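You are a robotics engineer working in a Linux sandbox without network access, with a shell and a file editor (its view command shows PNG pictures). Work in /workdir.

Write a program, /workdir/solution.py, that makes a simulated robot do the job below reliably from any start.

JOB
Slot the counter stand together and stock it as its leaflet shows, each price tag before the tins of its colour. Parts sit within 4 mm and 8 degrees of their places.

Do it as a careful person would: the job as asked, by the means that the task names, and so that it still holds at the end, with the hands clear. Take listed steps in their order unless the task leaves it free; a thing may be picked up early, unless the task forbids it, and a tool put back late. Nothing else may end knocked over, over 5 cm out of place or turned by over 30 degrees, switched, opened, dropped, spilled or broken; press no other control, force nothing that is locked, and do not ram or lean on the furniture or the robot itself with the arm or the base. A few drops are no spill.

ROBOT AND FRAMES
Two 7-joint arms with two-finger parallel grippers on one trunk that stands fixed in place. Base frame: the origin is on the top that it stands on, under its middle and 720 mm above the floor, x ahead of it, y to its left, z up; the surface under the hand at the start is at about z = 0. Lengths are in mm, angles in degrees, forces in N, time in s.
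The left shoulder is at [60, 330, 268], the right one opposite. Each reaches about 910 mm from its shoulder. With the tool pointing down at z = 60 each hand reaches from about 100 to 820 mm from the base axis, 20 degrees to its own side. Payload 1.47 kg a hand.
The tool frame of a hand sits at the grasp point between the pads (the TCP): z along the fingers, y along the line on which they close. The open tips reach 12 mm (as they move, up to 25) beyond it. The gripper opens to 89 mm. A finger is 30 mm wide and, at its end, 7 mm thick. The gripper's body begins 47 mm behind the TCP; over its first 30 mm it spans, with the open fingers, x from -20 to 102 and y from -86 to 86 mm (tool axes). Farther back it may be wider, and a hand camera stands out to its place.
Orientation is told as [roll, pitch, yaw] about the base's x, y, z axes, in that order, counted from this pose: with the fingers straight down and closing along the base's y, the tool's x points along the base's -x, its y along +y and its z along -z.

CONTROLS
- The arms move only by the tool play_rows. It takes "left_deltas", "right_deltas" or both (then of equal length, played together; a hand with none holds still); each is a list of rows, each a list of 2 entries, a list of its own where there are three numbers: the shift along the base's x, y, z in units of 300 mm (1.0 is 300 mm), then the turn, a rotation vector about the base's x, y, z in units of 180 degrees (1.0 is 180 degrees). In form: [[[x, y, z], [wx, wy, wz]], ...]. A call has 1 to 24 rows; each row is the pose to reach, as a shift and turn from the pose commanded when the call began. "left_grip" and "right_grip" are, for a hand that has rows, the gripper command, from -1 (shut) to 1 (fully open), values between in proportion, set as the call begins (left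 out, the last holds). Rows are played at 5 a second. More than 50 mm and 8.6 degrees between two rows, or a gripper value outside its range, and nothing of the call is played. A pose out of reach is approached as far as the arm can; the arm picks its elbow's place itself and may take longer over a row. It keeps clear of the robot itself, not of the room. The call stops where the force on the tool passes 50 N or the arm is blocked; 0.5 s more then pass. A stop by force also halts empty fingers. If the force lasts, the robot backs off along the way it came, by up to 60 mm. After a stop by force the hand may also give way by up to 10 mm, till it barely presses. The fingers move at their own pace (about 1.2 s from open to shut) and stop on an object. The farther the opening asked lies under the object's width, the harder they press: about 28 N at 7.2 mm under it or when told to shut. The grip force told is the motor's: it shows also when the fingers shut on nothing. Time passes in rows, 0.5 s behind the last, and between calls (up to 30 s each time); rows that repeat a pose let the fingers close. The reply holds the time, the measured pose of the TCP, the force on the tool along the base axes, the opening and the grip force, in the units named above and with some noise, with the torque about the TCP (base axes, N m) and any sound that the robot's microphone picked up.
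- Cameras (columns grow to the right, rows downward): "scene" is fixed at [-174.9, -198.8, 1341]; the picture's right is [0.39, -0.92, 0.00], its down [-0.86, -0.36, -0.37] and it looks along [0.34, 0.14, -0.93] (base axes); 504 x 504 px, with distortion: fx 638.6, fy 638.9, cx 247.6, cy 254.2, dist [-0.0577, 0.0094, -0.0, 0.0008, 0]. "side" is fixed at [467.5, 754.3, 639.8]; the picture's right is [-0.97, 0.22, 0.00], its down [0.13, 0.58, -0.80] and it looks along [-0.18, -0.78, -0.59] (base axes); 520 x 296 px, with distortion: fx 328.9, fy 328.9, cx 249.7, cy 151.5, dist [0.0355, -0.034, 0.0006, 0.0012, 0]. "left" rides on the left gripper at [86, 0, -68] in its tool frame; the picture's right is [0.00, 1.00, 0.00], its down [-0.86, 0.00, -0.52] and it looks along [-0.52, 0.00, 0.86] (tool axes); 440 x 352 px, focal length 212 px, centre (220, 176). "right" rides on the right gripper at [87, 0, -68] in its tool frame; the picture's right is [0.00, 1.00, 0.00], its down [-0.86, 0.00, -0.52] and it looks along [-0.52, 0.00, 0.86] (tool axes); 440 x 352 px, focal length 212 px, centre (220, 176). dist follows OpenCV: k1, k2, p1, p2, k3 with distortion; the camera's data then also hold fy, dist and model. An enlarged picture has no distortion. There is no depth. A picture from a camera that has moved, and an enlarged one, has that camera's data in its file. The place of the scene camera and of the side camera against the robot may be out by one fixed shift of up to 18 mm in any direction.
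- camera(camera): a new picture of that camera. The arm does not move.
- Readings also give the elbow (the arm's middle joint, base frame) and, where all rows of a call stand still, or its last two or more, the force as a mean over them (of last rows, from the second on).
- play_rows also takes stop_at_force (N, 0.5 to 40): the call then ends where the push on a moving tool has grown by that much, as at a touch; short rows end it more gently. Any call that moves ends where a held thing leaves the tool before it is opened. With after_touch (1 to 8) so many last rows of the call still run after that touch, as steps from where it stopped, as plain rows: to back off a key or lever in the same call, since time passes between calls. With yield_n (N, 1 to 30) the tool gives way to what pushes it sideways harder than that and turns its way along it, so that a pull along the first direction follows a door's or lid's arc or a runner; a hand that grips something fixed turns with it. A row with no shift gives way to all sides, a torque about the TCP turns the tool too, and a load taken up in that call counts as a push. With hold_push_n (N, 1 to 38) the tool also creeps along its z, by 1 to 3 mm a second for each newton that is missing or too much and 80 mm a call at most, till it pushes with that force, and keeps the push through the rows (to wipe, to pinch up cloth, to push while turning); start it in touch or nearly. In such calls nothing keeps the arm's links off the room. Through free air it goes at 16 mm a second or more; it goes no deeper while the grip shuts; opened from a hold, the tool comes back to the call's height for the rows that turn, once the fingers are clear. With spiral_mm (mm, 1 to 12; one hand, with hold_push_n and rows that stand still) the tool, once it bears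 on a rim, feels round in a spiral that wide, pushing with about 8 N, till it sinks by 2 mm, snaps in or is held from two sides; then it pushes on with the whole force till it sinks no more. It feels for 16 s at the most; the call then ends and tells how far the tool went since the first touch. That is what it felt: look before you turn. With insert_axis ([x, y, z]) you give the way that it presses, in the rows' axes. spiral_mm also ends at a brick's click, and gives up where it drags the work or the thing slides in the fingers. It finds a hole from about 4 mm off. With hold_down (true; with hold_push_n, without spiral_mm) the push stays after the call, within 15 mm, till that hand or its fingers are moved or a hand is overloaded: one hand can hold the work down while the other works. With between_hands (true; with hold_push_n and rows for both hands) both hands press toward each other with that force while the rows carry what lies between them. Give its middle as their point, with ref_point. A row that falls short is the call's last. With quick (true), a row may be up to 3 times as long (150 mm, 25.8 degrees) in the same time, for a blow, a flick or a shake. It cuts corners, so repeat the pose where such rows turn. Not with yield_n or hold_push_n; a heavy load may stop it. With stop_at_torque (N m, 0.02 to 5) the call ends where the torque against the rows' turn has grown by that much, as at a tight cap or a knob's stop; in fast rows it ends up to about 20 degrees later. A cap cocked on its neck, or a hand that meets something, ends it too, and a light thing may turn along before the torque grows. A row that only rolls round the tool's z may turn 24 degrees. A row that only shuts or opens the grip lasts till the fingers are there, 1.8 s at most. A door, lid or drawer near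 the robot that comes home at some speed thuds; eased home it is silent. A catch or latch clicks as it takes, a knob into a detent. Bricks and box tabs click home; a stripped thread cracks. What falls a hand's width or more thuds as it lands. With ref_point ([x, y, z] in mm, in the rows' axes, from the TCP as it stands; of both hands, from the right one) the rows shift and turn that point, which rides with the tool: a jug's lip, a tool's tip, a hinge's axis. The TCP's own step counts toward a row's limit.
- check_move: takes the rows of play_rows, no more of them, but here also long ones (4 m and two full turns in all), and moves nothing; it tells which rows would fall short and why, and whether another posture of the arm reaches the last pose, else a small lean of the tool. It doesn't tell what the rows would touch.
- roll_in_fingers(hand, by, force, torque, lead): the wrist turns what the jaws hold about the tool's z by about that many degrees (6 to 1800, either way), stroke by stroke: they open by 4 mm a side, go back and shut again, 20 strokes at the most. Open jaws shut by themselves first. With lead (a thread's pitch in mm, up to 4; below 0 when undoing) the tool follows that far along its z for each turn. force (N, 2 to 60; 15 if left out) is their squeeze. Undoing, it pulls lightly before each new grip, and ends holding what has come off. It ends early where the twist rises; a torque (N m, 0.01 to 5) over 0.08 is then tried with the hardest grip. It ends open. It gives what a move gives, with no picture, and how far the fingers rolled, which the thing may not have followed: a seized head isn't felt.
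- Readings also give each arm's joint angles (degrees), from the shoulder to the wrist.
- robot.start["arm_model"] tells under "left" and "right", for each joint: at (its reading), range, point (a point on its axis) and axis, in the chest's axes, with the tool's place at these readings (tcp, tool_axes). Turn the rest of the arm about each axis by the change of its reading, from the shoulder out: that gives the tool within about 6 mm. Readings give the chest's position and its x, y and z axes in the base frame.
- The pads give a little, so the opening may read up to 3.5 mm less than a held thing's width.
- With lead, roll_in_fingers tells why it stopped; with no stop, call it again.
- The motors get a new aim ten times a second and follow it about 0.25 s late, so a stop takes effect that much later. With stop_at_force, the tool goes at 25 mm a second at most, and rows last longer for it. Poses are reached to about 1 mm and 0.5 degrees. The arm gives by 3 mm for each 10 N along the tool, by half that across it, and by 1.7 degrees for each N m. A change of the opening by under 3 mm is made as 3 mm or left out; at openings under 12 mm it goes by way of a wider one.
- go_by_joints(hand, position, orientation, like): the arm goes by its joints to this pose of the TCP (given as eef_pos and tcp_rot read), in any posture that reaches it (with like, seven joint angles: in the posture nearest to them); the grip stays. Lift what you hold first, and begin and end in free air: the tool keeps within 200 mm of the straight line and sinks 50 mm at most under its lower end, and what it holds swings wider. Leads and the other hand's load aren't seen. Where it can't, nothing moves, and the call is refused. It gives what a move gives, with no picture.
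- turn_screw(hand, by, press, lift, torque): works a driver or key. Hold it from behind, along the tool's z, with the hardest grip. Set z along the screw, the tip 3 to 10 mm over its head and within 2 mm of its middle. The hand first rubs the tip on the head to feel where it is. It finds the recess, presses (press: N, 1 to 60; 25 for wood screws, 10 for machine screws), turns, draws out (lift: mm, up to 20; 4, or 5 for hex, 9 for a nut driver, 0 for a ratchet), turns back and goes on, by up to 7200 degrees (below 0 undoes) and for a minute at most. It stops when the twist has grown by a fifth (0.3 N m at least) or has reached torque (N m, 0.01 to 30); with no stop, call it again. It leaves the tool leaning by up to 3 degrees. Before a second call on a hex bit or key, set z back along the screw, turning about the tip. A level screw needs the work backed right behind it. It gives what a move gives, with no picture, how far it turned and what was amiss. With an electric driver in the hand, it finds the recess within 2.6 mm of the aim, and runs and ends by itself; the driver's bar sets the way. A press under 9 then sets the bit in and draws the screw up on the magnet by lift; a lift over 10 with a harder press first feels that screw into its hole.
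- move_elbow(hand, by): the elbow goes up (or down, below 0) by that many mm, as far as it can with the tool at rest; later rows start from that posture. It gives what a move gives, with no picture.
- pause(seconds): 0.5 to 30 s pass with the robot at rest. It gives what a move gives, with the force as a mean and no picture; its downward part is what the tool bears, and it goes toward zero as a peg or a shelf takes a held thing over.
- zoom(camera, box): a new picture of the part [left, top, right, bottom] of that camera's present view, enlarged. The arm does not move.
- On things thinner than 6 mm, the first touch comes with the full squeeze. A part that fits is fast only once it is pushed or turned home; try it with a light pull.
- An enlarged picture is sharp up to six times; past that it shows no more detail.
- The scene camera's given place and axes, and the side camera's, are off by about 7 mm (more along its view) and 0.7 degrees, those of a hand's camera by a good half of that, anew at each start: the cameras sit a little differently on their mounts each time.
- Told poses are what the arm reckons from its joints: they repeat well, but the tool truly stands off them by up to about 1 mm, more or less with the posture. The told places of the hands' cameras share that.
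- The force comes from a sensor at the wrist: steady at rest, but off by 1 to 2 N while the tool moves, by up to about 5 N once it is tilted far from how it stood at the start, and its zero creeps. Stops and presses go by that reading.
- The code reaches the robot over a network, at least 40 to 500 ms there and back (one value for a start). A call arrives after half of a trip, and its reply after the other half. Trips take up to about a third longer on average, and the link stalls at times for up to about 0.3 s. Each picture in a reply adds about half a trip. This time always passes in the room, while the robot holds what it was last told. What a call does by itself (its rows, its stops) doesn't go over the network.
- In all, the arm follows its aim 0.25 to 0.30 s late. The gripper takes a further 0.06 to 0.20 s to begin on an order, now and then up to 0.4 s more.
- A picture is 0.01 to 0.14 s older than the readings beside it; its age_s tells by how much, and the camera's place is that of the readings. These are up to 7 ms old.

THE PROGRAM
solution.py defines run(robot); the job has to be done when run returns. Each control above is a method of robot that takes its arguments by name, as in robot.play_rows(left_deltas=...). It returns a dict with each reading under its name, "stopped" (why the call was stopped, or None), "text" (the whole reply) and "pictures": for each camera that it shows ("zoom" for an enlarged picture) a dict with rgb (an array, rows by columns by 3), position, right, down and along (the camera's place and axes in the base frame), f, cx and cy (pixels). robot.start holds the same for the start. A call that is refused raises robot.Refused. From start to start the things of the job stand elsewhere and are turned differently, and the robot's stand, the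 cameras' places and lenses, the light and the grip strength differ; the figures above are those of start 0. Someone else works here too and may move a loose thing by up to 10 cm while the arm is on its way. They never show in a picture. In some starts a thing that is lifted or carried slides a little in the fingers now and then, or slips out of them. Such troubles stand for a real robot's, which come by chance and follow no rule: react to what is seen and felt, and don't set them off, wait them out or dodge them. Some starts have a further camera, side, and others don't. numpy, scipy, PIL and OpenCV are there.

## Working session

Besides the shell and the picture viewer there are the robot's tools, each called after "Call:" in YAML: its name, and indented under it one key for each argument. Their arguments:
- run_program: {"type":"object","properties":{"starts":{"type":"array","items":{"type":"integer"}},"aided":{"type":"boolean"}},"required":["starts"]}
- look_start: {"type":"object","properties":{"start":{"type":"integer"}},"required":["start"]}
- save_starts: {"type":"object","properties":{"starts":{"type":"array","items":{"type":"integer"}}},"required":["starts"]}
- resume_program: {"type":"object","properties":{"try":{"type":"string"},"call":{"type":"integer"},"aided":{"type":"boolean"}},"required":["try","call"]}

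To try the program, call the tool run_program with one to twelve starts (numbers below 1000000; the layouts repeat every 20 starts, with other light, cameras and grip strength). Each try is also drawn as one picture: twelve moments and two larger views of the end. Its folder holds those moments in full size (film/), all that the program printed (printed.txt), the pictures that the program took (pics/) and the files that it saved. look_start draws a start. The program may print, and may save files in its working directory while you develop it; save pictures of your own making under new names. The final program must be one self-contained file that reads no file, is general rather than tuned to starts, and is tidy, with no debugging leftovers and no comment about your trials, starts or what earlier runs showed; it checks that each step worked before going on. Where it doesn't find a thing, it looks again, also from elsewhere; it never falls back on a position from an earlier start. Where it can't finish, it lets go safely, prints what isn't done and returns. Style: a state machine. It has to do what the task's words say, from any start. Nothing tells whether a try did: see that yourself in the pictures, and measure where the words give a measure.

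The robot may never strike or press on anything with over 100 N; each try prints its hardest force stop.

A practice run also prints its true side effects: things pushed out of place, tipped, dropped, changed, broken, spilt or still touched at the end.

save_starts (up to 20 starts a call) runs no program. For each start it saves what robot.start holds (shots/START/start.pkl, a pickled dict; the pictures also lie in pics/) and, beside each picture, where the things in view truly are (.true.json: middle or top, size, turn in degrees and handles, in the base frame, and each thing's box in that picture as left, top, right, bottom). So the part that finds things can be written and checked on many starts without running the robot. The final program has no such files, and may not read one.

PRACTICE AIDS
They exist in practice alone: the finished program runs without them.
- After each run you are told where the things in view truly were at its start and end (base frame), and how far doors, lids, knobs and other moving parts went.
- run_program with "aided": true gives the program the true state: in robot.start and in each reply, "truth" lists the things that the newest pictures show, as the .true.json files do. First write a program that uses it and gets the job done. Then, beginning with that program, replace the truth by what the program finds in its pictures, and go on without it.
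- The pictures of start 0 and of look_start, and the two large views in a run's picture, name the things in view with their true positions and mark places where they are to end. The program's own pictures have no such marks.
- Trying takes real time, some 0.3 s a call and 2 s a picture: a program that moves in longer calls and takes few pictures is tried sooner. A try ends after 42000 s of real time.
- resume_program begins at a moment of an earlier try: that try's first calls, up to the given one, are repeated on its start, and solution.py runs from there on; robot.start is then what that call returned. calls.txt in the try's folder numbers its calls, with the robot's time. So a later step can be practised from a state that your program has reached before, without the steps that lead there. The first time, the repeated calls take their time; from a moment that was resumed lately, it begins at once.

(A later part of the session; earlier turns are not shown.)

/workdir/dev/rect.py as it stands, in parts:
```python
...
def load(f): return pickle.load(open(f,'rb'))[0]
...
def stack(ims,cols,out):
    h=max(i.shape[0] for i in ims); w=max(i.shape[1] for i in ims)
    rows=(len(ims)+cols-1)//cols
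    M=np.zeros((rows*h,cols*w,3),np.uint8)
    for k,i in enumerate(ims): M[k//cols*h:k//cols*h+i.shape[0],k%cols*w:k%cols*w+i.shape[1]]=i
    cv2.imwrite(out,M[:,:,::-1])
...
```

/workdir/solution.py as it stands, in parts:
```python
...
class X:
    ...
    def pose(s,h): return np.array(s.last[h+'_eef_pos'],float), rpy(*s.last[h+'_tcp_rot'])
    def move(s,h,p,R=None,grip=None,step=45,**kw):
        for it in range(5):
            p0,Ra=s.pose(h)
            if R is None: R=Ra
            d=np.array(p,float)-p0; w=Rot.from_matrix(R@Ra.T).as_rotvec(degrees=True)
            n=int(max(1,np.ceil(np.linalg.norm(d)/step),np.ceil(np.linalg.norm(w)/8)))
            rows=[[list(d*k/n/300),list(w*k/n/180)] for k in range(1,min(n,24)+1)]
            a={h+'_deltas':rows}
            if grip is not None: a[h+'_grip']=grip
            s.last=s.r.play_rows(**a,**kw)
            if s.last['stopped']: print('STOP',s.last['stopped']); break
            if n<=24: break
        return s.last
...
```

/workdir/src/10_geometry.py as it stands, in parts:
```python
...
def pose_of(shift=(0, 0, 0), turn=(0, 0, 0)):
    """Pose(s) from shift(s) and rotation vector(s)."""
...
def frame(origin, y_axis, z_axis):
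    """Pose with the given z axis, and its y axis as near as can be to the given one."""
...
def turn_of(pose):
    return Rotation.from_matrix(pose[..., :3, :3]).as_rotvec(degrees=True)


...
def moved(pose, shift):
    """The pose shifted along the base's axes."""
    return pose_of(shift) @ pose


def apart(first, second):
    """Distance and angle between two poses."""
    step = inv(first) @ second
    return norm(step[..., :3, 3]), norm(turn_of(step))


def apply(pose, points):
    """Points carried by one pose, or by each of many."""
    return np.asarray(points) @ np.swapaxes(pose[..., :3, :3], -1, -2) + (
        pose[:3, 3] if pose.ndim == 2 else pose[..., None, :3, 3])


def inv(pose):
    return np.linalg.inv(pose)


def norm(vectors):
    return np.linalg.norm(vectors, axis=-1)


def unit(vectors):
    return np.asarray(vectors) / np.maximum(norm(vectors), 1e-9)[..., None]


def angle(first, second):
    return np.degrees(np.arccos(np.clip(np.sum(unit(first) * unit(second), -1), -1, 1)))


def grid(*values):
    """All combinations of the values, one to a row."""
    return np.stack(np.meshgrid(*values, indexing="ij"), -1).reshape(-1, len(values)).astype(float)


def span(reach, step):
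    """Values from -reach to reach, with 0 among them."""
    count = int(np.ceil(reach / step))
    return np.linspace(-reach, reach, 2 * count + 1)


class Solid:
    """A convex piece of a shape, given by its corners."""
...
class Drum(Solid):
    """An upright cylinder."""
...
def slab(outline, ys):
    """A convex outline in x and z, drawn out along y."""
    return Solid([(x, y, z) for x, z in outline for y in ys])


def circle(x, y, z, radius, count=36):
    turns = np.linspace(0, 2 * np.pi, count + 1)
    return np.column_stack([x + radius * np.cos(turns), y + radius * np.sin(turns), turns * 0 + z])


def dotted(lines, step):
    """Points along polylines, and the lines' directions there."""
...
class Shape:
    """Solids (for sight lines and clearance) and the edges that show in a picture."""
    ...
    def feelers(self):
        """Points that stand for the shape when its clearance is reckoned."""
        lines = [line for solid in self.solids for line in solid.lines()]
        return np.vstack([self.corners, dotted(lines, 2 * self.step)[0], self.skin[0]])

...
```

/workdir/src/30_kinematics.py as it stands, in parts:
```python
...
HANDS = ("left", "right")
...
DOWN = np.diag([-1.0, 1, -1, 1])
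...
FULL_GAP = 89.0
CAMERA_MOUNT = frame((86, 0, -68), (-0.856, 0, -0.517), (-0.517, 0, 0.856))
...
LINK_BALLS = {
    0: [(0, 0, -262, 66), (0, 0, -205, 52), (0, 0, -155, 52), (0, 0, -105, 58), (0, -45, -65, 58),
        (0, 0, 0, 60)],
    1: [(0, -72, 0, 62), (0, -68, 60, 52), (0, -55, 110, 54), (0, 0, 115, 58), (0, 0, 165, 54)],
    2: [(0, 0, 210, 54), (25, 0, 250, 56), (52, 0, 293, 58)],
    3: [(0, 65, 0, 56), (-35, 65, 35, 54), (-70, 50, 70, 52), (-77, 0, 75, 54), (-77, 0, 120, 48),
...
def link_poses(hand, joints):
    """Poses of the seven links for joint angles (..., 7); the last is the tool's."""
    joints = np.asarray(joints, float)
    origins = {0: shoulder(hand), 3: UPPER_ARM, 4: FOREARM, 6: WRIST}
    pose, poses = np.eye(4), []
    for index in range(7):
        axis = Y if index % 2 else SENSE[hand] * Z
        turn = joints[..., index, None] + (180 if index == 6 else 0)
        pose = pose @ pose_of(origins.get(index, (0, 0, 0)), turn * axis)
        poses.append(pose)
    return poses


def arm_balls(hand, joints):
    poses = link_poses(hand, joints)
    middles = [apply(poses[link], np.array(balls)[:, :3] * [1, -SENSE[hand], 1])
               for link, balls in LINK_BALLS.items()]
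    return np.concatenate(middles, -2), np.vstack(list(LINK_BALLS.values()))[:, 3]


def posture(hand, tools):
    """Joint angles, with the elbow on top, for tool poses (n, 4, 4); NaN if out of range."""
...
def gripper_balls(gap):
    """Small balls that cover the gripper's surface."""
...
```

View /workdir/my/m.png

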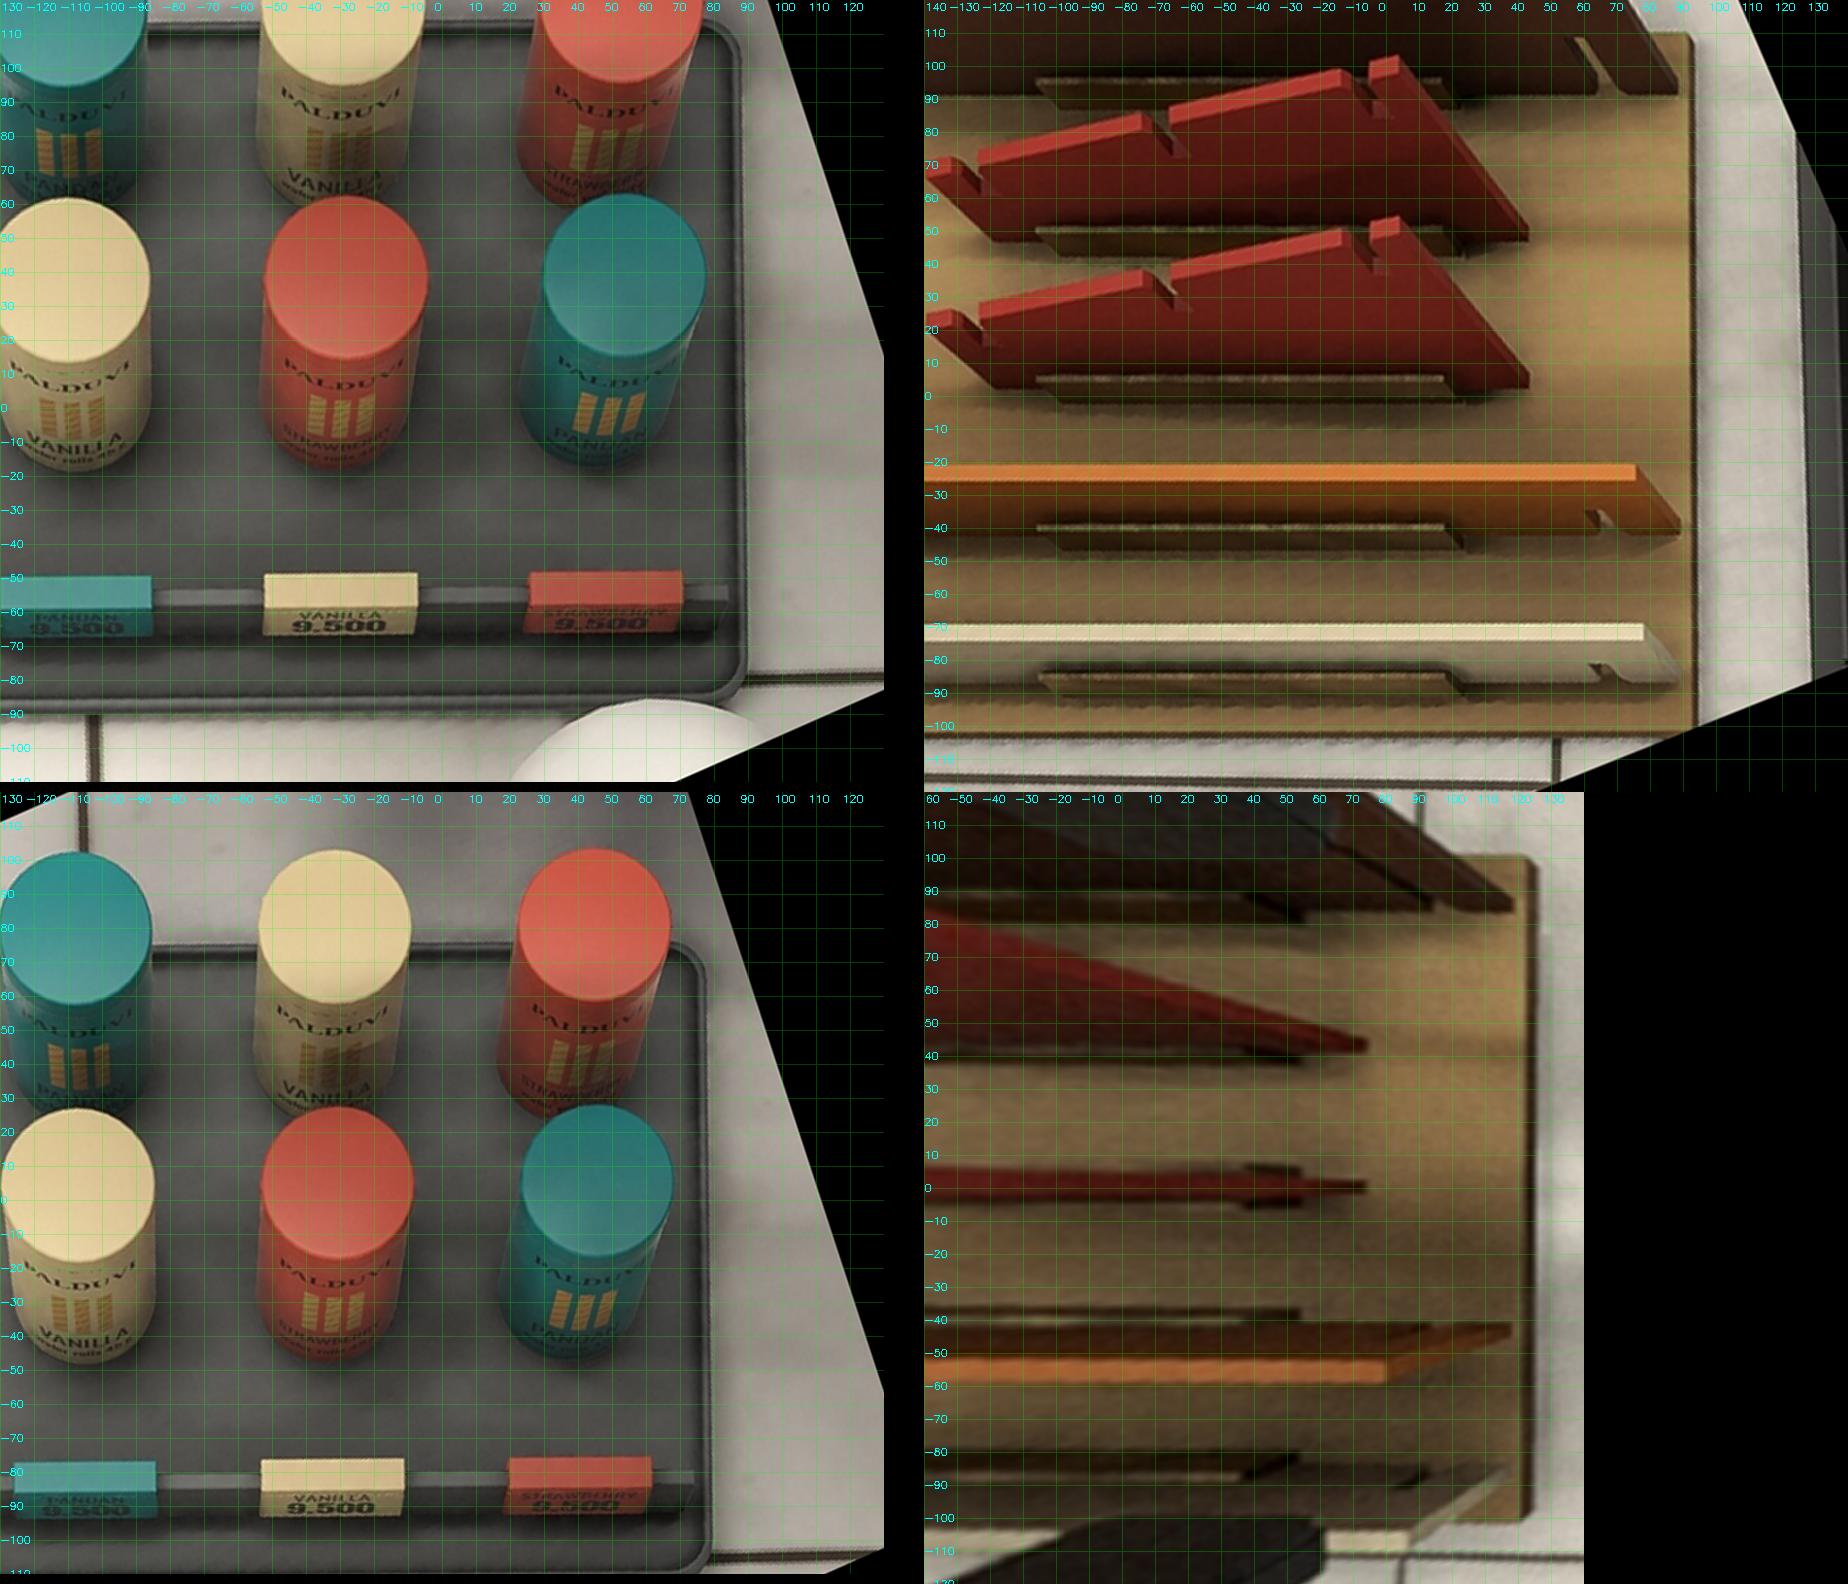

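```bash
cd /workdir; cat > src/20_models.py <<'EOF'
# --------------------------------------------------------- shapes of things
# Loose parts have their origin in their middle, the other things under it.
# x runs along a thing, y from its front to its back, z upward.

FLAVOURS = ("strawberry", "pandan", "vanilla")
PLATE_TOP, STEP_TOP, GROOVE_TOP, RING_HEIGHT = 10.0, 45.0, 24.0, 8.0
GROOVE_X, RING_X, RING_Y = 105.0, 62.0, 33.0
TIN_RADIUS, TIN_HEIGHT = 22.5, 95.0
TAG_HALF, TAG_BRIDGE = np.array([22.0, 5.0, 13.5]), 5.0
RACK_TOP, RACK_PITCH, TRAY_TOP, RAIL_Y, RAIL_TOP = 8.0, 44.0, 4.0, -75.0, 34.0
SLOT_HALF, MOUTH_HALF, MOUTH_DEPTH = 2.9, 4.9, 3.5
SIDE_SLOTS = {"front": (-66, -23.5), "middle": (0, 1), "header": (66, 29)}  # x, z of the floor
CROSS_BOARDS = {"front": (40, 18), "middle": (47, 22), "header": (155, 38)}  # height, slot depth


def drawn_out(outline, half):
    """The edges of an outline in x and z that is drawn out along y."""
    closed = outline + outline[:1]
    return ([[(x, y, z) for x, z in closed] for y in (-half, half)]
            + [[(x, -half, z), (x, half, z)] for x, z in outline])


def slot(x, floor, rim):
    """The outline of a slot with a chamfered mouth; rim(x) is the board's edge."""
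    inward = MOUTH_DEPTH * np.sign(floor - rim(x))
    left, right = ([(x + side * MOUTH_HALF, rim(x + side * MOUTH_HALF)),
                    (x + side * SLOT_HALF, rim(x + side * SLOT_HALF) + inward),
                    (x + side * SLOT_HALF, floor)] for side in (-1, 1))
    return left + right[::-1]


def side_rim(x):
    return 23 + 0.425 * x


def side_board():
    outline = [(80, side_rim(80)), (80, -57), (-80, -57), (-80, side_rim(-80))]
    slots = [point for x, floor in SIDE_SLOTS.values() for point in slot(x, floor, side_rim)]
    return Shape([slab(outline, (-2.5, 2.5))], drawn_out(outline + slots, 2.5), step=3)


def cross_board(height, depth):
    half = height / 2
    outline = [(125, -half), (125, half), (-125, half), (-125, -half)]
    slots = [point for x in (-GROOVE_X, GROOVE_X) for point in slot(x, depth - half, lambda _: -half)]
    return Shape([slab(outline, (-2.5, 2.5))], drawn_out(outline + slots, 2.5), step=3)


def tag_shape():
    length, width, height = TAG_HALF
    outline = [(width, height), (-width, height)] + slot(0, height - TAG_BRIDGE, lambda _: -height)
    lines = [np.array(line)[:, [1, 0, 2]] for line in drawn_out(outline, length)]
    solids = [box((-length, length), (-width, width), (height - TAG_BRIDGE, height))]
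    solids += [box((-length, length), (side * SLOT_HALF, side * width), (-height, height))
               for side in (-1, 1)]
    return Shape(solids, lines, step=1.6)


class TinShape(Shape):
    def __init__(self):
        half = TIN_HEIGHT / 2
        super().__init__([Drum(TIN_RADIUS, -half, half)],
                         [circle(0, 0, z, TIN_RADIUS, 48) for z in (-half, half)], step=3)

    def edges(self, eye):
        """Its rims, and the two lines where its wall turns away from the eye."""
        spread = np.arccos(min(TIN_RADIUS / max(norm(eye[:2]), 1e-6), 1))
        turns = np.arctan2(eye[1], eye[0]) + np.array([-spread, spread] if spread > 0.3 else [])
        dots, ways = dotted([[(TIN_RADIUS * np.cos(turn), TIN_RADIUS * np.sin(turn), z)
                              for z in (self.low[2], self.high[2])] for turn in turns], 4)
        return np.vstack([self.dots, dots]), np.vstack([self.ways, ways])


def foot_shape():
    blocks = [box((-124.6, 124.6), (-87.6, 87.6), (0.4, PLATE_TOP - 0.4)),
              box((-91, 91), (7, 60), (PLATE_TOP, STEP_TOP))]
    for x in (-GROOVE_X, GROOVE_X):
        for side in (-1, 1):
            blocks += [box((x + side * 4.9, x + side * 6.9), (-80.8, 80.8), (PLATE_TOP, GROOVE_TOP)),
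                       box((x - 6.9, x + 6.9), (side * 82.8, side * 85.8), (PLATE_TOP, GROOVE_TOP))]
    lines = [line for block in blocks for line in block.lines()]
    rings = []
    for x in (-RING_X, 0, RING_X):
        for y, floor in ((-RING_Y, PLATE_TOP), (RING_Y, STEP_TOP)):
            rings.append(Drum(26, floor, floor + RING_HEIGHT, x, y))
            lines += [circle(x, y, floor + RING_HEIGHT, 26), circle(x, y, floor + RING_HEIGHT, 24),
                      circle(x, y, floor, 26)]
    return Shape(blocks + rings, lines)


def rack_shape():
    plate = box((-130, 130), (-105, 105), (0, RACK_TOP))
    holders = [box((-60, 60), (row * RACK_PITCH - 7, row * RACK_PITCH + 7), (RACK_TOP, 22))
               for row in range(-2, 3)]
    return Shape([plate] + holders, plate.lines(), step=5)


def tray_shape():
    rail = box((-114, 114), (RAIL_Y - 2.5, RAIL_Y + 2.5), (TRAY_TOP, RAIL_TOP))
    solids, lines = [box((-119, 119), (-99, 99), (0, TRAY_TOP)), rail], rail.lines()
    for side in (-1, 1):
        solids += [box((side * 115, side * 120), (-100, 100), (2, 10)),
                   box((-120, 120), (side * 95, side * 100), (2, 10))]
        for z in (2, 9):
            lines += [[(side * 120, -85, z), (side * 120, 85, z)],
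                      [(-105, side * 100, z), (105, side * 100, z)]]
    return Shape(solids, lines, step=5)


FOOT, RACK, TRAY = foot_shape(), rack_shape(), tray_shape()
SIDE, TAG, TIN = side_board(), tag_shape(), TinShape()
CROSS = {name: cross_board(*size) for name, size in CROSS_BOARDS.items()}
LEAFLET = Shape([Solid([(x, y, z) for x in (-215, 215) for y, z in
                        ((-5, 0), (145, 270), (160, 270), (200, 0))])])
# The stack of crates and the carton beside it, from the stack's corner nearest to the stand.
STORES = Shape([box((0, 650), (0, 450), (200, 490)), box((20, 650), (15, 450), (0, 200)),
                box((425, 800), (-380, 0), (0, 460))])
POLE = Shape([box((-95, 72), (-26, 26), (0, 145)), Drum(48, 0, 60),
              box((-55, 5), (-22, 22), (145, 800)), box((-130, 90), (-90, 90), (740, 1000))])


class Body:
    """A thing in the model."""

    def __init__(self, name, shape, colour=None, pose=None):
        self.name, self.shape, self.colour, self.pose = name, shape, colour, pose
        self.seat = None  # its pose on the stand's foot, once it is built in

    @property
    def place(self):
        return self.pose[:3, 3]

    @property
    def corners(self):
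        return apply(self.pose, self.shape.corners)

    def distance(self, points, within=60):
        return self.shape.distance(apply(inv(self.pose), points), within)

    def hides(self, eye, points, grown):
        back = inv(self.pose)
        return self.shape.hides(apply(back, eye), apply(back, points), grown)


EOF
cat > src/50_arm.py <<'EOF'
# -------------------------------------------------------------------- arms

class Setback(Exception):
    """A step did not work; the state machine looks again and tries anew."""


def ball_gaps(middles, radii, others, other_radii):
    """Least gap, for each set of balls in middles (n, k, 3), to the other balls."""
    squares = ((middles**2).sum(-1)[..., None] + (others**2).sum(-1)[..., None, :]
               - 2 * middles @ np.swapaxes(others, -1, -2))
    return (np.sqrt(np.maximum(squares, 0)) - radii[:, None] - other_radii).min((-1, -2))


def room_for(middles, radii, bodies, within=40):
    """Least gap, up to `within`, from each set of balls (n, k, 3) to the bodies."""
    room = np.full(len(middles), float(within))
    reach = within + np.max(radii)
    low, high = middles.min(1) - reach, middles.max(1) + reach
    for body in bodies:
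        corners = body.corners
        near = ((low < corners.max(0)) & (high > corners.min(0))).all(-1) & (room > -5)
        if near.any():
            room[near] = np.minimum(room[near], (body.distance(middles[near], reach) - radii).min(-1))
    return room


def hand_room(tools, gap, bodies, within=40):
    """Least gap from the gripper, at each tool pose, to the bodies and the table."""
    middles, radii = gripper_balls(round(gap))
    middles = apply(tools, middles)
    return np.minimum(room_for(middles, radii, bodies, within), (middles[..., 2] - radii).min(-1))


class Arm:
    """One arm: its readings, its clearance in the model, and its moves."""

    TRAVEL_ROOM = 25

    def __init__(self, cell, hand):
        self.cell, self.hand = cell, hand
        self.load, self.hold = None, None  # the part in the fingers and its pose in the tool frame

    def reading(self, name):
        return np.array(self.cell.readings[f"{self.hand}_{name}"], float)

    @property
    def other(self):
        return next(arm for arm in self.cell.arms.values() if arm is not self)

    @property
    def tool(self):
        turn = Rotation.from_euler("xyz", self.reading("tcp_rot"), degrees=True)
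        return pose_of(self.reading("eef_pos"), turn.as_rotvec(degrees=True)) @ DOWN

    @property
    def joints(self):
        return self.reading("joint angles")

    @property
    def gap(self):
        return float(np.clip(self.reading("finger_gap"), 0, FULL_GAP))

    @property
    def force(self):
        return self.reading("ft_force")

    # clearance

    def rough_hand(self, tools, gap, load):
        """A few large balls round the gripper and its load (a shape and its hold, or None)."""
        wing = gap / 2 + 18
        balls = np.array([(0, gap / 2, 3, 26), (0, -gap / 2, 3, 26), (0, wing, -52, 34),
                          (0, -wing, -52, 34), (0, 0, -105, 56), (88, 0, -80, 26)])
        if load is not None:
            shape, hold = load
            spots = grid(*(span(half - 14, 30) if half > 20 else [0] for half in shape.high))
            balls = np.vstack([balls, np.column_stack([apply(hold, spots), np.full(len(spots), 22)])])
        return apply(tools, balls[:, :3]), balls[:, 3]

    def carried(self):
        return None if self.load is None else (self.load.shape, self.hold)

    def balls(self):
        links, hand = arm_balls(self.hand, self.joints), self.rough_hand(self.tool, self.gap, self.carried())
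        return np.vstack([links[0], hand[0]]), np.concatenate([links[1], hand[1]])

    def link_room(self, joints, gap, load=None, alone=False):
        """Least gap, in each posture, from the links to things and from the arm to the robot."""
        middles, radii = arm_balls(self.hand, joints)
        column = len(LINK_BALLS[0]) + len(LINK_BALLS[1])
        hand, hand_radii = self.rough_hand(link_poses(self.hand, joints)[-1], gap, load)
        room = np.minimum(room_for(middles[:, column:], radii[column:], self.cell.standing()),
                          ball_gaps(hand, hand_radii, middles[:, :column], radii[:column]))
        if not alone:
            whole = np.concatenate([middles, hand], 1), np.concatenate([radii, hand_radii])
            room = np.minimum(room, ball_gaps(*whole, *self.other.balls()) - 15)
        return room

    def room(self, joints, alone=False):
        """Least gap, in each posture, from the arm, its hand and its load to anything else."""
        tools, bodies = link_poses(self.hand, joints)[-1], self.cell.standing()
        room = np.minimum(self.link_room(joints, self.gap, self.carried(), alone),
                          hand_room(tools, self.gap, bodies))
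        if self.load is not None:
            points = apply(tools @ self.hold, self.load.shape.feelers[::2])
            room = np.minimum(room, np.minimum(room_for(points, 0, bodies), points[..., 2].min(-1)))
        return room

    # routes

    def stretch(self, start, end):
        """Postures, a row apart, on the straight way in joint space (without its start)."""
        tools = link_poses(self.hand, np.linspace(start, end, 41))[-1]
        shift, turn = apart(tools[:-1], tools[1:])
        effort = np.concatenate([[0], np.cumsum(np.maximum(shift / 40, turn / 7.5) + 1e-6)])
        marks = np.linspace(0, effort[-1], int(np.ceil(effort[-1])) + 1)[1:]
        return start + np.outer(np.interp(marks, effort, np.linspace(0, 1, 41)), end - start)

    def route(self, goal, alone=False):
        """Postures that lead to the goal posture with room all round, or None."""
        ends = np.array([self.joints, goal])
        end_tools, end_room = link_poses(self.hand, ends)[-1], self.room(ends, alone)
        stops = list(ends)
        for tool, joints in zip(end_tools, ends):
            raised = posture(self.hand, moved(tool, np.outer((50, 110, 180, 260), Z)))
            stops += [stop for stop in raised if np.abs(stop - joints).max() < 70]
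        for swing, roll in ((ends[0, 0], ends[0, 6]), (goal[0], goal[6]), (42, ends[0, 6]),
                            (42, goal[6]), (42, ends[:, 6].mean())):
            stops += [np.array([swing, -38, 0, 120, 0, 98, roll]),
                      np.array([swing, -12, 0, 92, 0, 100, roll])]

        @lru_cache(maxsize=None)
        def leg(first, second):
            return self.stretch(stops[first], stops[second])

        @lru_cache(maxsize=None)
        def free(first, second):
            joints = leg(first, second)
            joints = np.vstack([joints, (joints + np.vstack([stops[first], joints[:-1]])) / 2])
            tools = link_poses(self.hand, joints)[-1]
            need = np.full(len(joints), float(self.TRAVEL_ROOM))
            for tool, room in zip(end_tools, end_room):
                shift, turn = apart(tool, tools)
                need = np.minimum(need, min(0.7 * room, room - 2) + 0.08 * (shift + 2 * turn))
            return bool((self.link_room(joints, self.gap, self.carried(), alone) >= need).all()
                        and (self.room(joints, alone) >= need).all())

        costs = np.abs((np.array(stops)[:, None] - stops) * [1.6, 1.4, 1, 1.4, 1, 1, 1])
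        costs = costs.max(-1) + 0.2 * costs.sum(-1) + 5
        ways = [(0, *vias, 1) for count in range(4)
                for vias in itertools.permutations(range(2, len(stops)), count)]
        for way in sorted(ways, key=lambda way: costs[way[:-1], way[1:]].sum()):
            legs = list(zip(way[:-1], way[1:]))
            if all(free(*pair) for pair in legs[-1:] + legs[:-1]):
                return np.vstack([leg(*pair) for pair in legs])
        return None

    # moves

    def play(self, tools, gap=None, **options):
        """Go through the tool poses, a row each; True if the robot stopped the move."""
        for first in range(0, len(tools), 22):
            here = self.tool
            rows = [[((tool[:3, 3] - here[:3, 3]) / 300).tolist(), (turn_of(tool @ inv(here)) / 180).tolist()]
                    for tool in tools[first:first + 22]]
            if gap is not None:
                options[f"{self.hand}_grip"] = float(np.clip(2 * gap / FULL_GAP - 1, -1, 1))
            if self.cell.call("play_rows", **{f"{self.hand}_deltas": rows}, **options)["stopped"]:
                return True
            if apart(self.tool, tools[first:first + 22][-1])[0] > 8:
                raise Setback(f"the {self.hand} arm fell short of its way")
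        return False

    def glide(self, tool, step=30, **options):
        """Go straight to the tool pose, `step` mm a row; True if the robot stopped the move."""
        here = self.tool
        shift, turn = tool[:3, 3] - here[:3, 3], turn_of(inv(here) @ tool)
        count = int(max(norm(shift) / step, norm(turn) / min(7.5, step))) + 1
        parts = np.arange(1, count + 1)[:, None] / count
        return self.play(moved(here @ pose_of(turn=parts * turn), parts * shift), **options)

    def settle(self, tool):
        """Take out what error is left after a move."""
        for _ in range(3):
            shift, turn = apart(self.tool, tool)
            if shift < 0.4 and turn < 0.2:
                break
            self.glide(tool)

    def set_gap(self, gap):
        self.play([self.tool], gap)

    def rise(self, height, step=30):
        return self.glide(moved(self.tool, height * Z), step)

    def travel(self, goal):
        """Go through free air to a posture; the other arm makes way if it has to."""
        if np.isnan(goal).any():
            raise Setback(f"a pose is out of the {self.hand} arm's reach")
        crowded = self.link_room(goal[None], self.gap, self.carried())[0] < min(
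            self.TRAVEL_ROOM, self.link_room(goal[None], self.gap, self.carried(), alone=True)[0])
        way = None if crowded else self.route(goal)
        if way is None and not self.other.parked:
            self.other.park()
        if way is None:
            way = self.route(goal)
        self.follow(way)

    def follow(self, way):
        if way is None:
            raise Setback(f"the {self.hand} arm has no free way")
        if self.play(link_poses(self.hand, way)[-1]):
            raise Setback(f"the {self.hand} arm met something on its way")
        if abs(self.joints[2]) > 25:
            self.cell.call("move_elbow", hand=self.hand, by=200)

    @property
    def parked(self):
        return apart(self.tool, link_poses(self.hand, self.rest())[-1])[0] < 20

    def rest(self):
        """A drawn-in posture beside the work, with the wrist's roll as it is."""
        return np.array([-35, -45, 0, 105, 0, 120, np.clip(self.joints[6], -140, 140)])

    def park(self):
        if not self.parked:
            self.follow(self.route(self.rest()))


EOF
cat > dev/collect.py <<'EOF'
import pickle,time
class Cell:
    def __init__(s,robot):
        s.robot=robot; s.readings=dict(robot.start); s.arms={h:Arm(s,h) for h in HANDS}; s.bodies=[Body('pole',POLE,pose=np.eye(4))]; s.log=[]
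    def standing(s): return s.bodies
    def call(s,name,**kw):
        r=getattr(s.robot,name)(**kw); s.readings.update(r)
        if name=='move_elbow': print('elbow',kw,r[kw['hand']+'_joint angles'],r['time_s'])
        return r
    def shot(s,label,cam,pts=None,box=None):
        if pts is None and box is None: p=s.call('camera',camera=cam)['pictures'][cam]
        else:
            p0=s.robot.start['pictures'][cam]; H,W=p0['rgb'].shape[:2]
            if box is None:
                C=s.arms[cam].tool@CAMERA_MOUNT if cam in HANDS else frame(p0['position'],p0['down'],p0['along'])
                q=apply(inv(C),pts); uv=q[:,:2]/q[:,2:]*p0['f']+[p0['cx'],p0['cy']]
                half=np.clip((np.ptp(uv,axis=0)/[W,H]).max()*1.1,1/6,1)*np.array([W,H])/2; c=np.clip((uv.min(0)+uv.max(0))/2,half,[W,H]-half)
                box=[*(c-half),*(c+half)]
            p=s.call('zoom',camera=cam,box=[float(b) for b in box])['pictures']['zoom']
        s.log.append((label,cam,p,{k:v for k,v in s.readings.items() if k not in('pictures','arm_model')}))
def run(robot):
    c=Cell(robot); T=robot.start['truth']; L,R=c.arms['left'],c.arms['right']
    def P(t,z=None): return pose_of([*t['centre'][:2],t['centre'][2] if z is None else z],[0,0,t['yaw']])
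    shapes={'stand foot':FOOT,'sloping side board':SIDE,'low front board':CROSS['front'],'middle board':CROSS['middle'],'header board':CROSS['header']}
    mp=[501,-506]
    for t in T:
        n=t['name']
        if 'multipack' in n: mp=t['centre']
        sh=shapes.get(n) or (TIN if 'wafer tin' in n else TAG if 'tag' in n else None)
        if sh: b=Body(n,sh,pose=P(t,0 if sh is FOOT else None)); b.t=t; c.bodies.append(b)
    c.bodies.append(Body('stores',STORES,pose=pose_of([mp[0]-71,mp[1]+156,0],[0,0,-90])))
    c.bodies.append(Body('leaflet',LEAFLET,pose=pose_of([mp[0]-40,mp[1]+540,0],[0,0,-90])))
    c.shot('finL','left',box=[70,160,370,352]); c.shot('finR','right',box=[70,160,370,352])
    for a in (L,R):
        t=time.time(); a.park(); print('park',a.joints,round(time.time()-t,1),c.readings['time_s'])
    c.shot('scene','scene')
    c.shot('scene_work','scene',grid((100,600),(mp[1]-100,mp[1]+850),(0,)))
    foot=[b for b in c.bodies if b.shape is FOOT][0]; tins=np.array([b.place for b in c.bodies if b.shape is TIN]); side=[b for b in c.bodies if b.shape is SIDE][0]
    tray=tins.mean(0)*[1,1,0]-[30,0,0]
    cube=lambda p,r,h=None: p+grid((-r,r),(-r,r),(-r,r) if h is None else (0,h))
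    c.shot('scene_foot','scene',cube(foot.place,150,50)); c.shot('scene_tray','scene',cube(tray,150,90)); c.shot('scene_rack','scene',cube(side.place*[1,1,0],150,150))
    c.shot('scene_leaf','scene',cube(np.array([mp[0]+60,mp[1]+500,0]),150,150))
    def look(a,label,target,dist,want,pts,arms=None):
        best=None
        for a in arms or [a]:
            g=grid(np.arange(0,360,15),(-30,-15,0,15),(-25,0,25))
            Rm=pose_of(turn=g[:,:1]*Z)@pose_of(turn=g[:,1:2]*Y)@pose_of(turn=g[:,2:]*X)@DOWN
            aim=apply(CAMERA_MOUNT,unit([0,-0.27,1])*dist)
            tools=pose_of(target)@Rm@pose_of(-aim); J=posture(a.hand,tools); ok=~np.isnan(J[:,0]); tools,J=tools[ok],J[ok]
            eye=(tools@CAMERA_MOUNT)[:,:3,3]
            cost=angle(eye-target,want)+0.06*np.abs(J-a.joints).max(-1)+0.15*angle(tools[:,:3,2],-Z)
            for i in np.argsort(cost)[:60]:
                if a.room(J[i:i+1],True)[0]>25:
                    if best is None or cost[i]<best[0]: best=(cost[i],a,J[i],tools[i])
                    break
        if best is None: print('no view',label); return
        _,a,j,tool=best; t=time.time()
        try: a.travel(j)
        except Setback as e: print('SETBACK',e); return
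        e0=apart(a.tool,tool)
        print(label,a.hand,j.round(),a.joints,np.round(e0,2),round(time.time()-t,1),c.readings['time_s'])
        c.shot(label,a.hand,pts)
    for a in (L,R):
        for k,w in enumerate(([.6,0,1],[-.3,.5,1],[-.3,-.5,1])): look(a,f'foot_{a.hand}{k}',foot.place+[0,0,20],260,w,foot.corners)
    look(R,'tray',tray+[0,0,30],360,[0,.15,1],cube(tray,150,90),[L,R])
    tags=[b for b in c.bodies if b.shape is TAG]; off=[b for b in tags if b.t['foot_top_z']!=[12,39]]
    for b in off or tags[:1]:
        for k,w in enumerate((Z,Z+.8*b.pose[:3,0]-.3*X,Z-.8*b.pose[:3,0]-.3*X)): look(R,f'tag_{b.name[:3]}{k}',b.place,230,w,cube(b.place,30),[L,R])
    look(L,'rack',side.place,360,[-.2,-.3,1],cube(side.place*[1,1,0],130,150))
    pickle.dump((T,c.log),open('data.pkl','wb'))
EOF
cat src/10_geometry.py src/20_models.py src/30_kinematics.py src/50_arm.py dev/collect.py > solution.py; python3 -c "
import time;t=time.time()
import solution as s; print(time.time()-t, len(s.FOOT.dots),len(s.TAG.dots),len(s.gripper_balls(30)[0]),len(s.CROSS['header'].feelers),len(s.TIN.feelers),len(s.TAG.feelers))"
```

```text
0.41498303413391113 2232 372 1282 1778 724 742
```

Call:
run_program:
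  starts: [8]
  aided: true

```text
start 8: the program ran to its end; ended at 95 s after 53 calls; force stops 0; side effects: none; picture: runs/007_start8/film.png
truly, at the start (base frame, mm): stand foot middle [306.0, -96.0, 27.0], turned -98.0 degrees; sloping side board middle [315.0, 190.0, 65.0], turned -90.0 degrees; sloping side board middle [359.0, 190.0, 65.0], turned -90.0 degrees; low front board middle [227.0, 190.0, 28.0], turned -90.0 degrees; middle board middle [271.0, 190.0, 32.0], turned -90.0 degrees; header board middle [403.0, 190.0, 86.0], turned -90.0 degrees; strawberry price tag middle [203.0, -442.0, 24.0], turned 114.0 degrees; strawberry wafer tin middle [287.0, -380.0, 52.0], turned -90.0 degrees; strawberry wafer tin middle [362.0, -456.0, 52.0], turned -90.0 degrees; pandan price tag middle [211.0, -256.0, 19.0], turned -6.0 degrees; pandan wafer tin middle [287.0, -456.0, 52.0], turned -90.0 degrees; pandan wafer tin middle [362.0, -304.0, 52.0], turned -90.0 degrees; vanilla price tag middle [220.0, -380.0, 26.0], turned -90.0 degrees; vanilla wafer tin middle [287.0, -304.0, 52.0], turned -90.0 degrees; vanilla wafer tin middle [362.0, -380.0, 52.0], turned -90.0 degrees; counter stand leaflet middle [565.0, 73.0, 133.0], turned -92.0 degrees
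truly, at the end (base frame, mm): stand foot middle [306.0, -96.0, 27.0], turned -98.0 degrees; sloping side board middle [315.0, 190.0, 65.0], turned -90.0 degrees; sloping side board middle [359.0, 190.0, 65.0], turned -90.0 degrees; low front board middle [227.0, 190.0, 28.0], turned -90.0 degrees; middle board middle [271.0, 190.0, 32.0], turned -90.0 degrees; header board middle [403.0, 190.0, 86.0], turned -90.0 degrees; strawberry price tag middle [203.0, -442.0, 24.0], turned 114.0 degrees; strawberry wafer tin middle [287.0, -380.0, 52.0], turned -90.0 degrees; strawberry wafer tin middle [362.0, -456.0, 52.0], turned -90.0 degrees; pandan price tag middle [211.0, -256.0, 19.0], turned -6.0 degrees; pandan wafer tin middle [287.0, -456.0, 52.0], turned -90.0 degrees; pandan wafer tin middle [362.0, -304.0, 52.0], turned -90.0 degrees; vanilla price tag middle [220.0, -380.0, 26.0], turned -90.0 degrees; vanilla wafer tin middle [287.0, -304.0, 52.0], turned -90.0 degrees; vanilla wafer tin middle [362.0, -380.0, 52.0], turned -90.0 degrees; board rack middle [315.0, 190.0, 13.0], turned -90.0 degrees
truly, parts that move: cardboard liner flap turns from 0 (shut) to 93 (open) degrees: 93 at the start, 93 to 93 on the way, 93 at the end
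park [  -1.9  -47.2  -10.6  104.7   -9.   121.9 -117.5] 3.6 4.2
park [-52.2 -45.6   5.7 104.8   4.7 120.6  99.6] 2.2 6.7
elbow {'hand': 'left', 'by': 200} [15.8, 12.2, 26.7, 112.0, 19.9, 66.4, -27.3] 12.5
foot_left0 left [ 41.  11.   0. 112.  25.  68. -31.] [ 15.8  12.2  26.7 112.   19.9  66.4 -27.3] [0.16 0.17] 4.3 12.5
elbow {'hand': 'left', 'by': 200} [19.4, -15.5, 28.4, 144.4, 41.4, 37.0, -162.4] 17.6
foot_left1 left [  49.  -14.   -0.  145.   31.   33. -155.] [  19.4  -15.5   28.4  144.4   41.4   37.  -162.4] [0.7 0.5] 4.4 17.6
elbow {'hand': 'left', 'by': 200} [37.0, 19.3, 36.2, 99.9, -22.8, 76.1, -39.6] 21.6
foot_left2 left [ 68.  16.   0. 101. -12.  73. -47.] [ 37.   19.3  36.2  99.9 -22.8  76.1 -39.6] [0.23 0.12] 3.5 21.6
elbow {'hand': 'right', 'by': 200} [1.7, -10.0, 31.5, 129.4, 13.9, 72.6, 26.4] 34.0
foot_right0 right [ 35.  -9.  -0. 130.   9.  71.  31.] [  1.7 -10.   31.5 129.4  13.9  72.6  26.4] [0.28 0.16] 11.0 34.0
elbow {'hand': 'right', 'by': 200} [44.0, -16.9, 12.1, 138.5, -11.0, 64.9, -59.1] 39.5
foot_right1 right [ 57. -16.  -0. 138. -15.  66. -56.] [ 44.  -16.9  12.1 138.5 -11.   64.9 -59.1] [0.27 0.22] 4.8 39.5
elbow {'hand': 'right', 'by': 200} [20.8, -44.8, 17.3, 161.1, 24.1, 51.3, 141.1] 48.6
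foot_right2 right [ 39. -43.  -0. 162.   7.  48. 154.] [ 20.8 -44.8  17.3 161.1  24.1  51.3 141.1] [0.5  0.45] 8.3 48.6
tray right [ 14. -41.  -0. 139. -13.  89. 121.] [  7.  -41.3   5.1 139.6  -9.9  87.7 116.6] [0.52 0.63] 1.6 50.6
tag_str0 right [ -7. -48.  -0. 165. -12.  73. 133.] [ -6.2 -47.3  -0.8 164.5 -12.8  73.  133.3] [0.88 0.48] 1.6 52.4
SETBACK the left arm fell short of its way
elbow {'hand': 'right', 'by': 200} [-14.3, -20.5, -28.9, 145.1, -1.3, 76.9, 111.4] 74.5
tag_str2 right [-45. -18.  -0. 145.   7.  77. 102.] [-14.3 -20.5 -28.9 145.1  -1.3  76.9 111.4] [0.81 0.46] 10.0 74.5
elbow {'hand': 'right', 'by': 200} [34.7, -38.5, 10.9, 159.7, -1.4, 71.0, 147.9] 80.1
tag_pan0 right [ 46. -38.  -0. 160.  -8.  72. 154.] [ 34.7 -38.5  10.9 159.7  -1.4  71.  147.9] [0.31 0.2 ] 4.8 80.1
tag_pan1 right [ 31. -11.  -0. 142.   1.  78. 124.] [ 30.9 -10.8  -0.2 141.7   0.8  78.2 123.6] [0.58 0.22] 1.4 81.7
SETBACK the left arm fell short of its way
rack left [ 31. -36.  -0. 130.  -0.  86. -89.] [ 23.4 -37.    5.4 130.5   3.4  86.1 -92.9] [0.43 0.51] 2.9 95.1
```

```bash
cd /workdir; python3 - <<'EOF'
s=open('src/50_arm.py').read()
s=s.replace('''        if abs(self.joints[2]) > 25:
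            self.cell.call("move_elbow", hand=self.hand, by=200)
''','''        sag = link_poses(self.hand, way[-1])[3][2, 3] - self.reading("elbow")[2]
        if sag > 12:
            self.cell.call("move_elbow", hand=self.hand, by=float(sag))
''')
open('src/50_arm.py','w').write(s)
s=open('dev/collect.py').read()
s=s.replace('''        r=getattr(s.robot,name)(**kw); s.readings.update(r)
''','''        if name=='play_rows':
            h=[k for k in kw if 'deltas' in k][0]; chk=s.robot.check_move(**{h:kw[h]})['text']; a=s.arms[h[:-7]]; want=a.tool[:3,3]+300*np.array(kw[h][-1][0]); j0=a.joints
        r=getattr(s.robot,name)(**kw); s.readings.update(r)
        if name=='play_rows' and ('every row' not in chk or norm(want-a.tool[:3,3])>3): print('CHECK',chk,len(kw[h]),want.round(),a.tool[:3,3],j0,a.joints,a.other.joints,r['stopped'])
''').replace("print('SETBACK',e)","print('SETBACK',e,j.round())")
s=s.replace("        print(label,a.hand,j.round(),a.joints,np.round(e0,2),round(time.time()-t,1),c.readings['time_s'])\n","        d=norm(link_poses(a.hand,j)[3][:3,3]-a.reading('elbow'))\n        if d>70: print(label,a.hand,j.round(),a.joints,round(d))\n").replace("; print('park',a.joints,round(time.time()-t,1),c.readings['time_s'])","")
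open('dev/collect.py','w').write(s)
EOF
cat src/10_geometry.py src/20_models.py src/30_kinematics.py src/50_arm.py dev/collect.py > solution.py
cat > dev/showdata.py <<'EOF'
import sys,pickle,re; sys.path.insert(0,'dev')
from rect import *
pat=sys.argv[1]; cols=int(sys.argv[2]); w=int(sys.argv[3]); ims=[]
for d in sys.argv[4:]:
    T,log=pickle.load(open(d+'/data.pkl','rb'))
    for l,c,p,r in log:
        if re.match(pat,l):
            im=p['rgb']; s=w/im.shape[1]; im=cv2.resize(im,None,fx=s,fy=s,interpolation=cv2.INTER_AREA if s<1 else cv2.INTER_CUBIC); cv2.putText(im,d.split('start')[-1]+' '+l,(3,12),0,.45,(255,0,255),1); ims.append(im)
stack(ims,cols,'my/m.png')
EOF
python3 dev/showdata.py . 6 320 runs/007_start8
```

```text
(no output)
```

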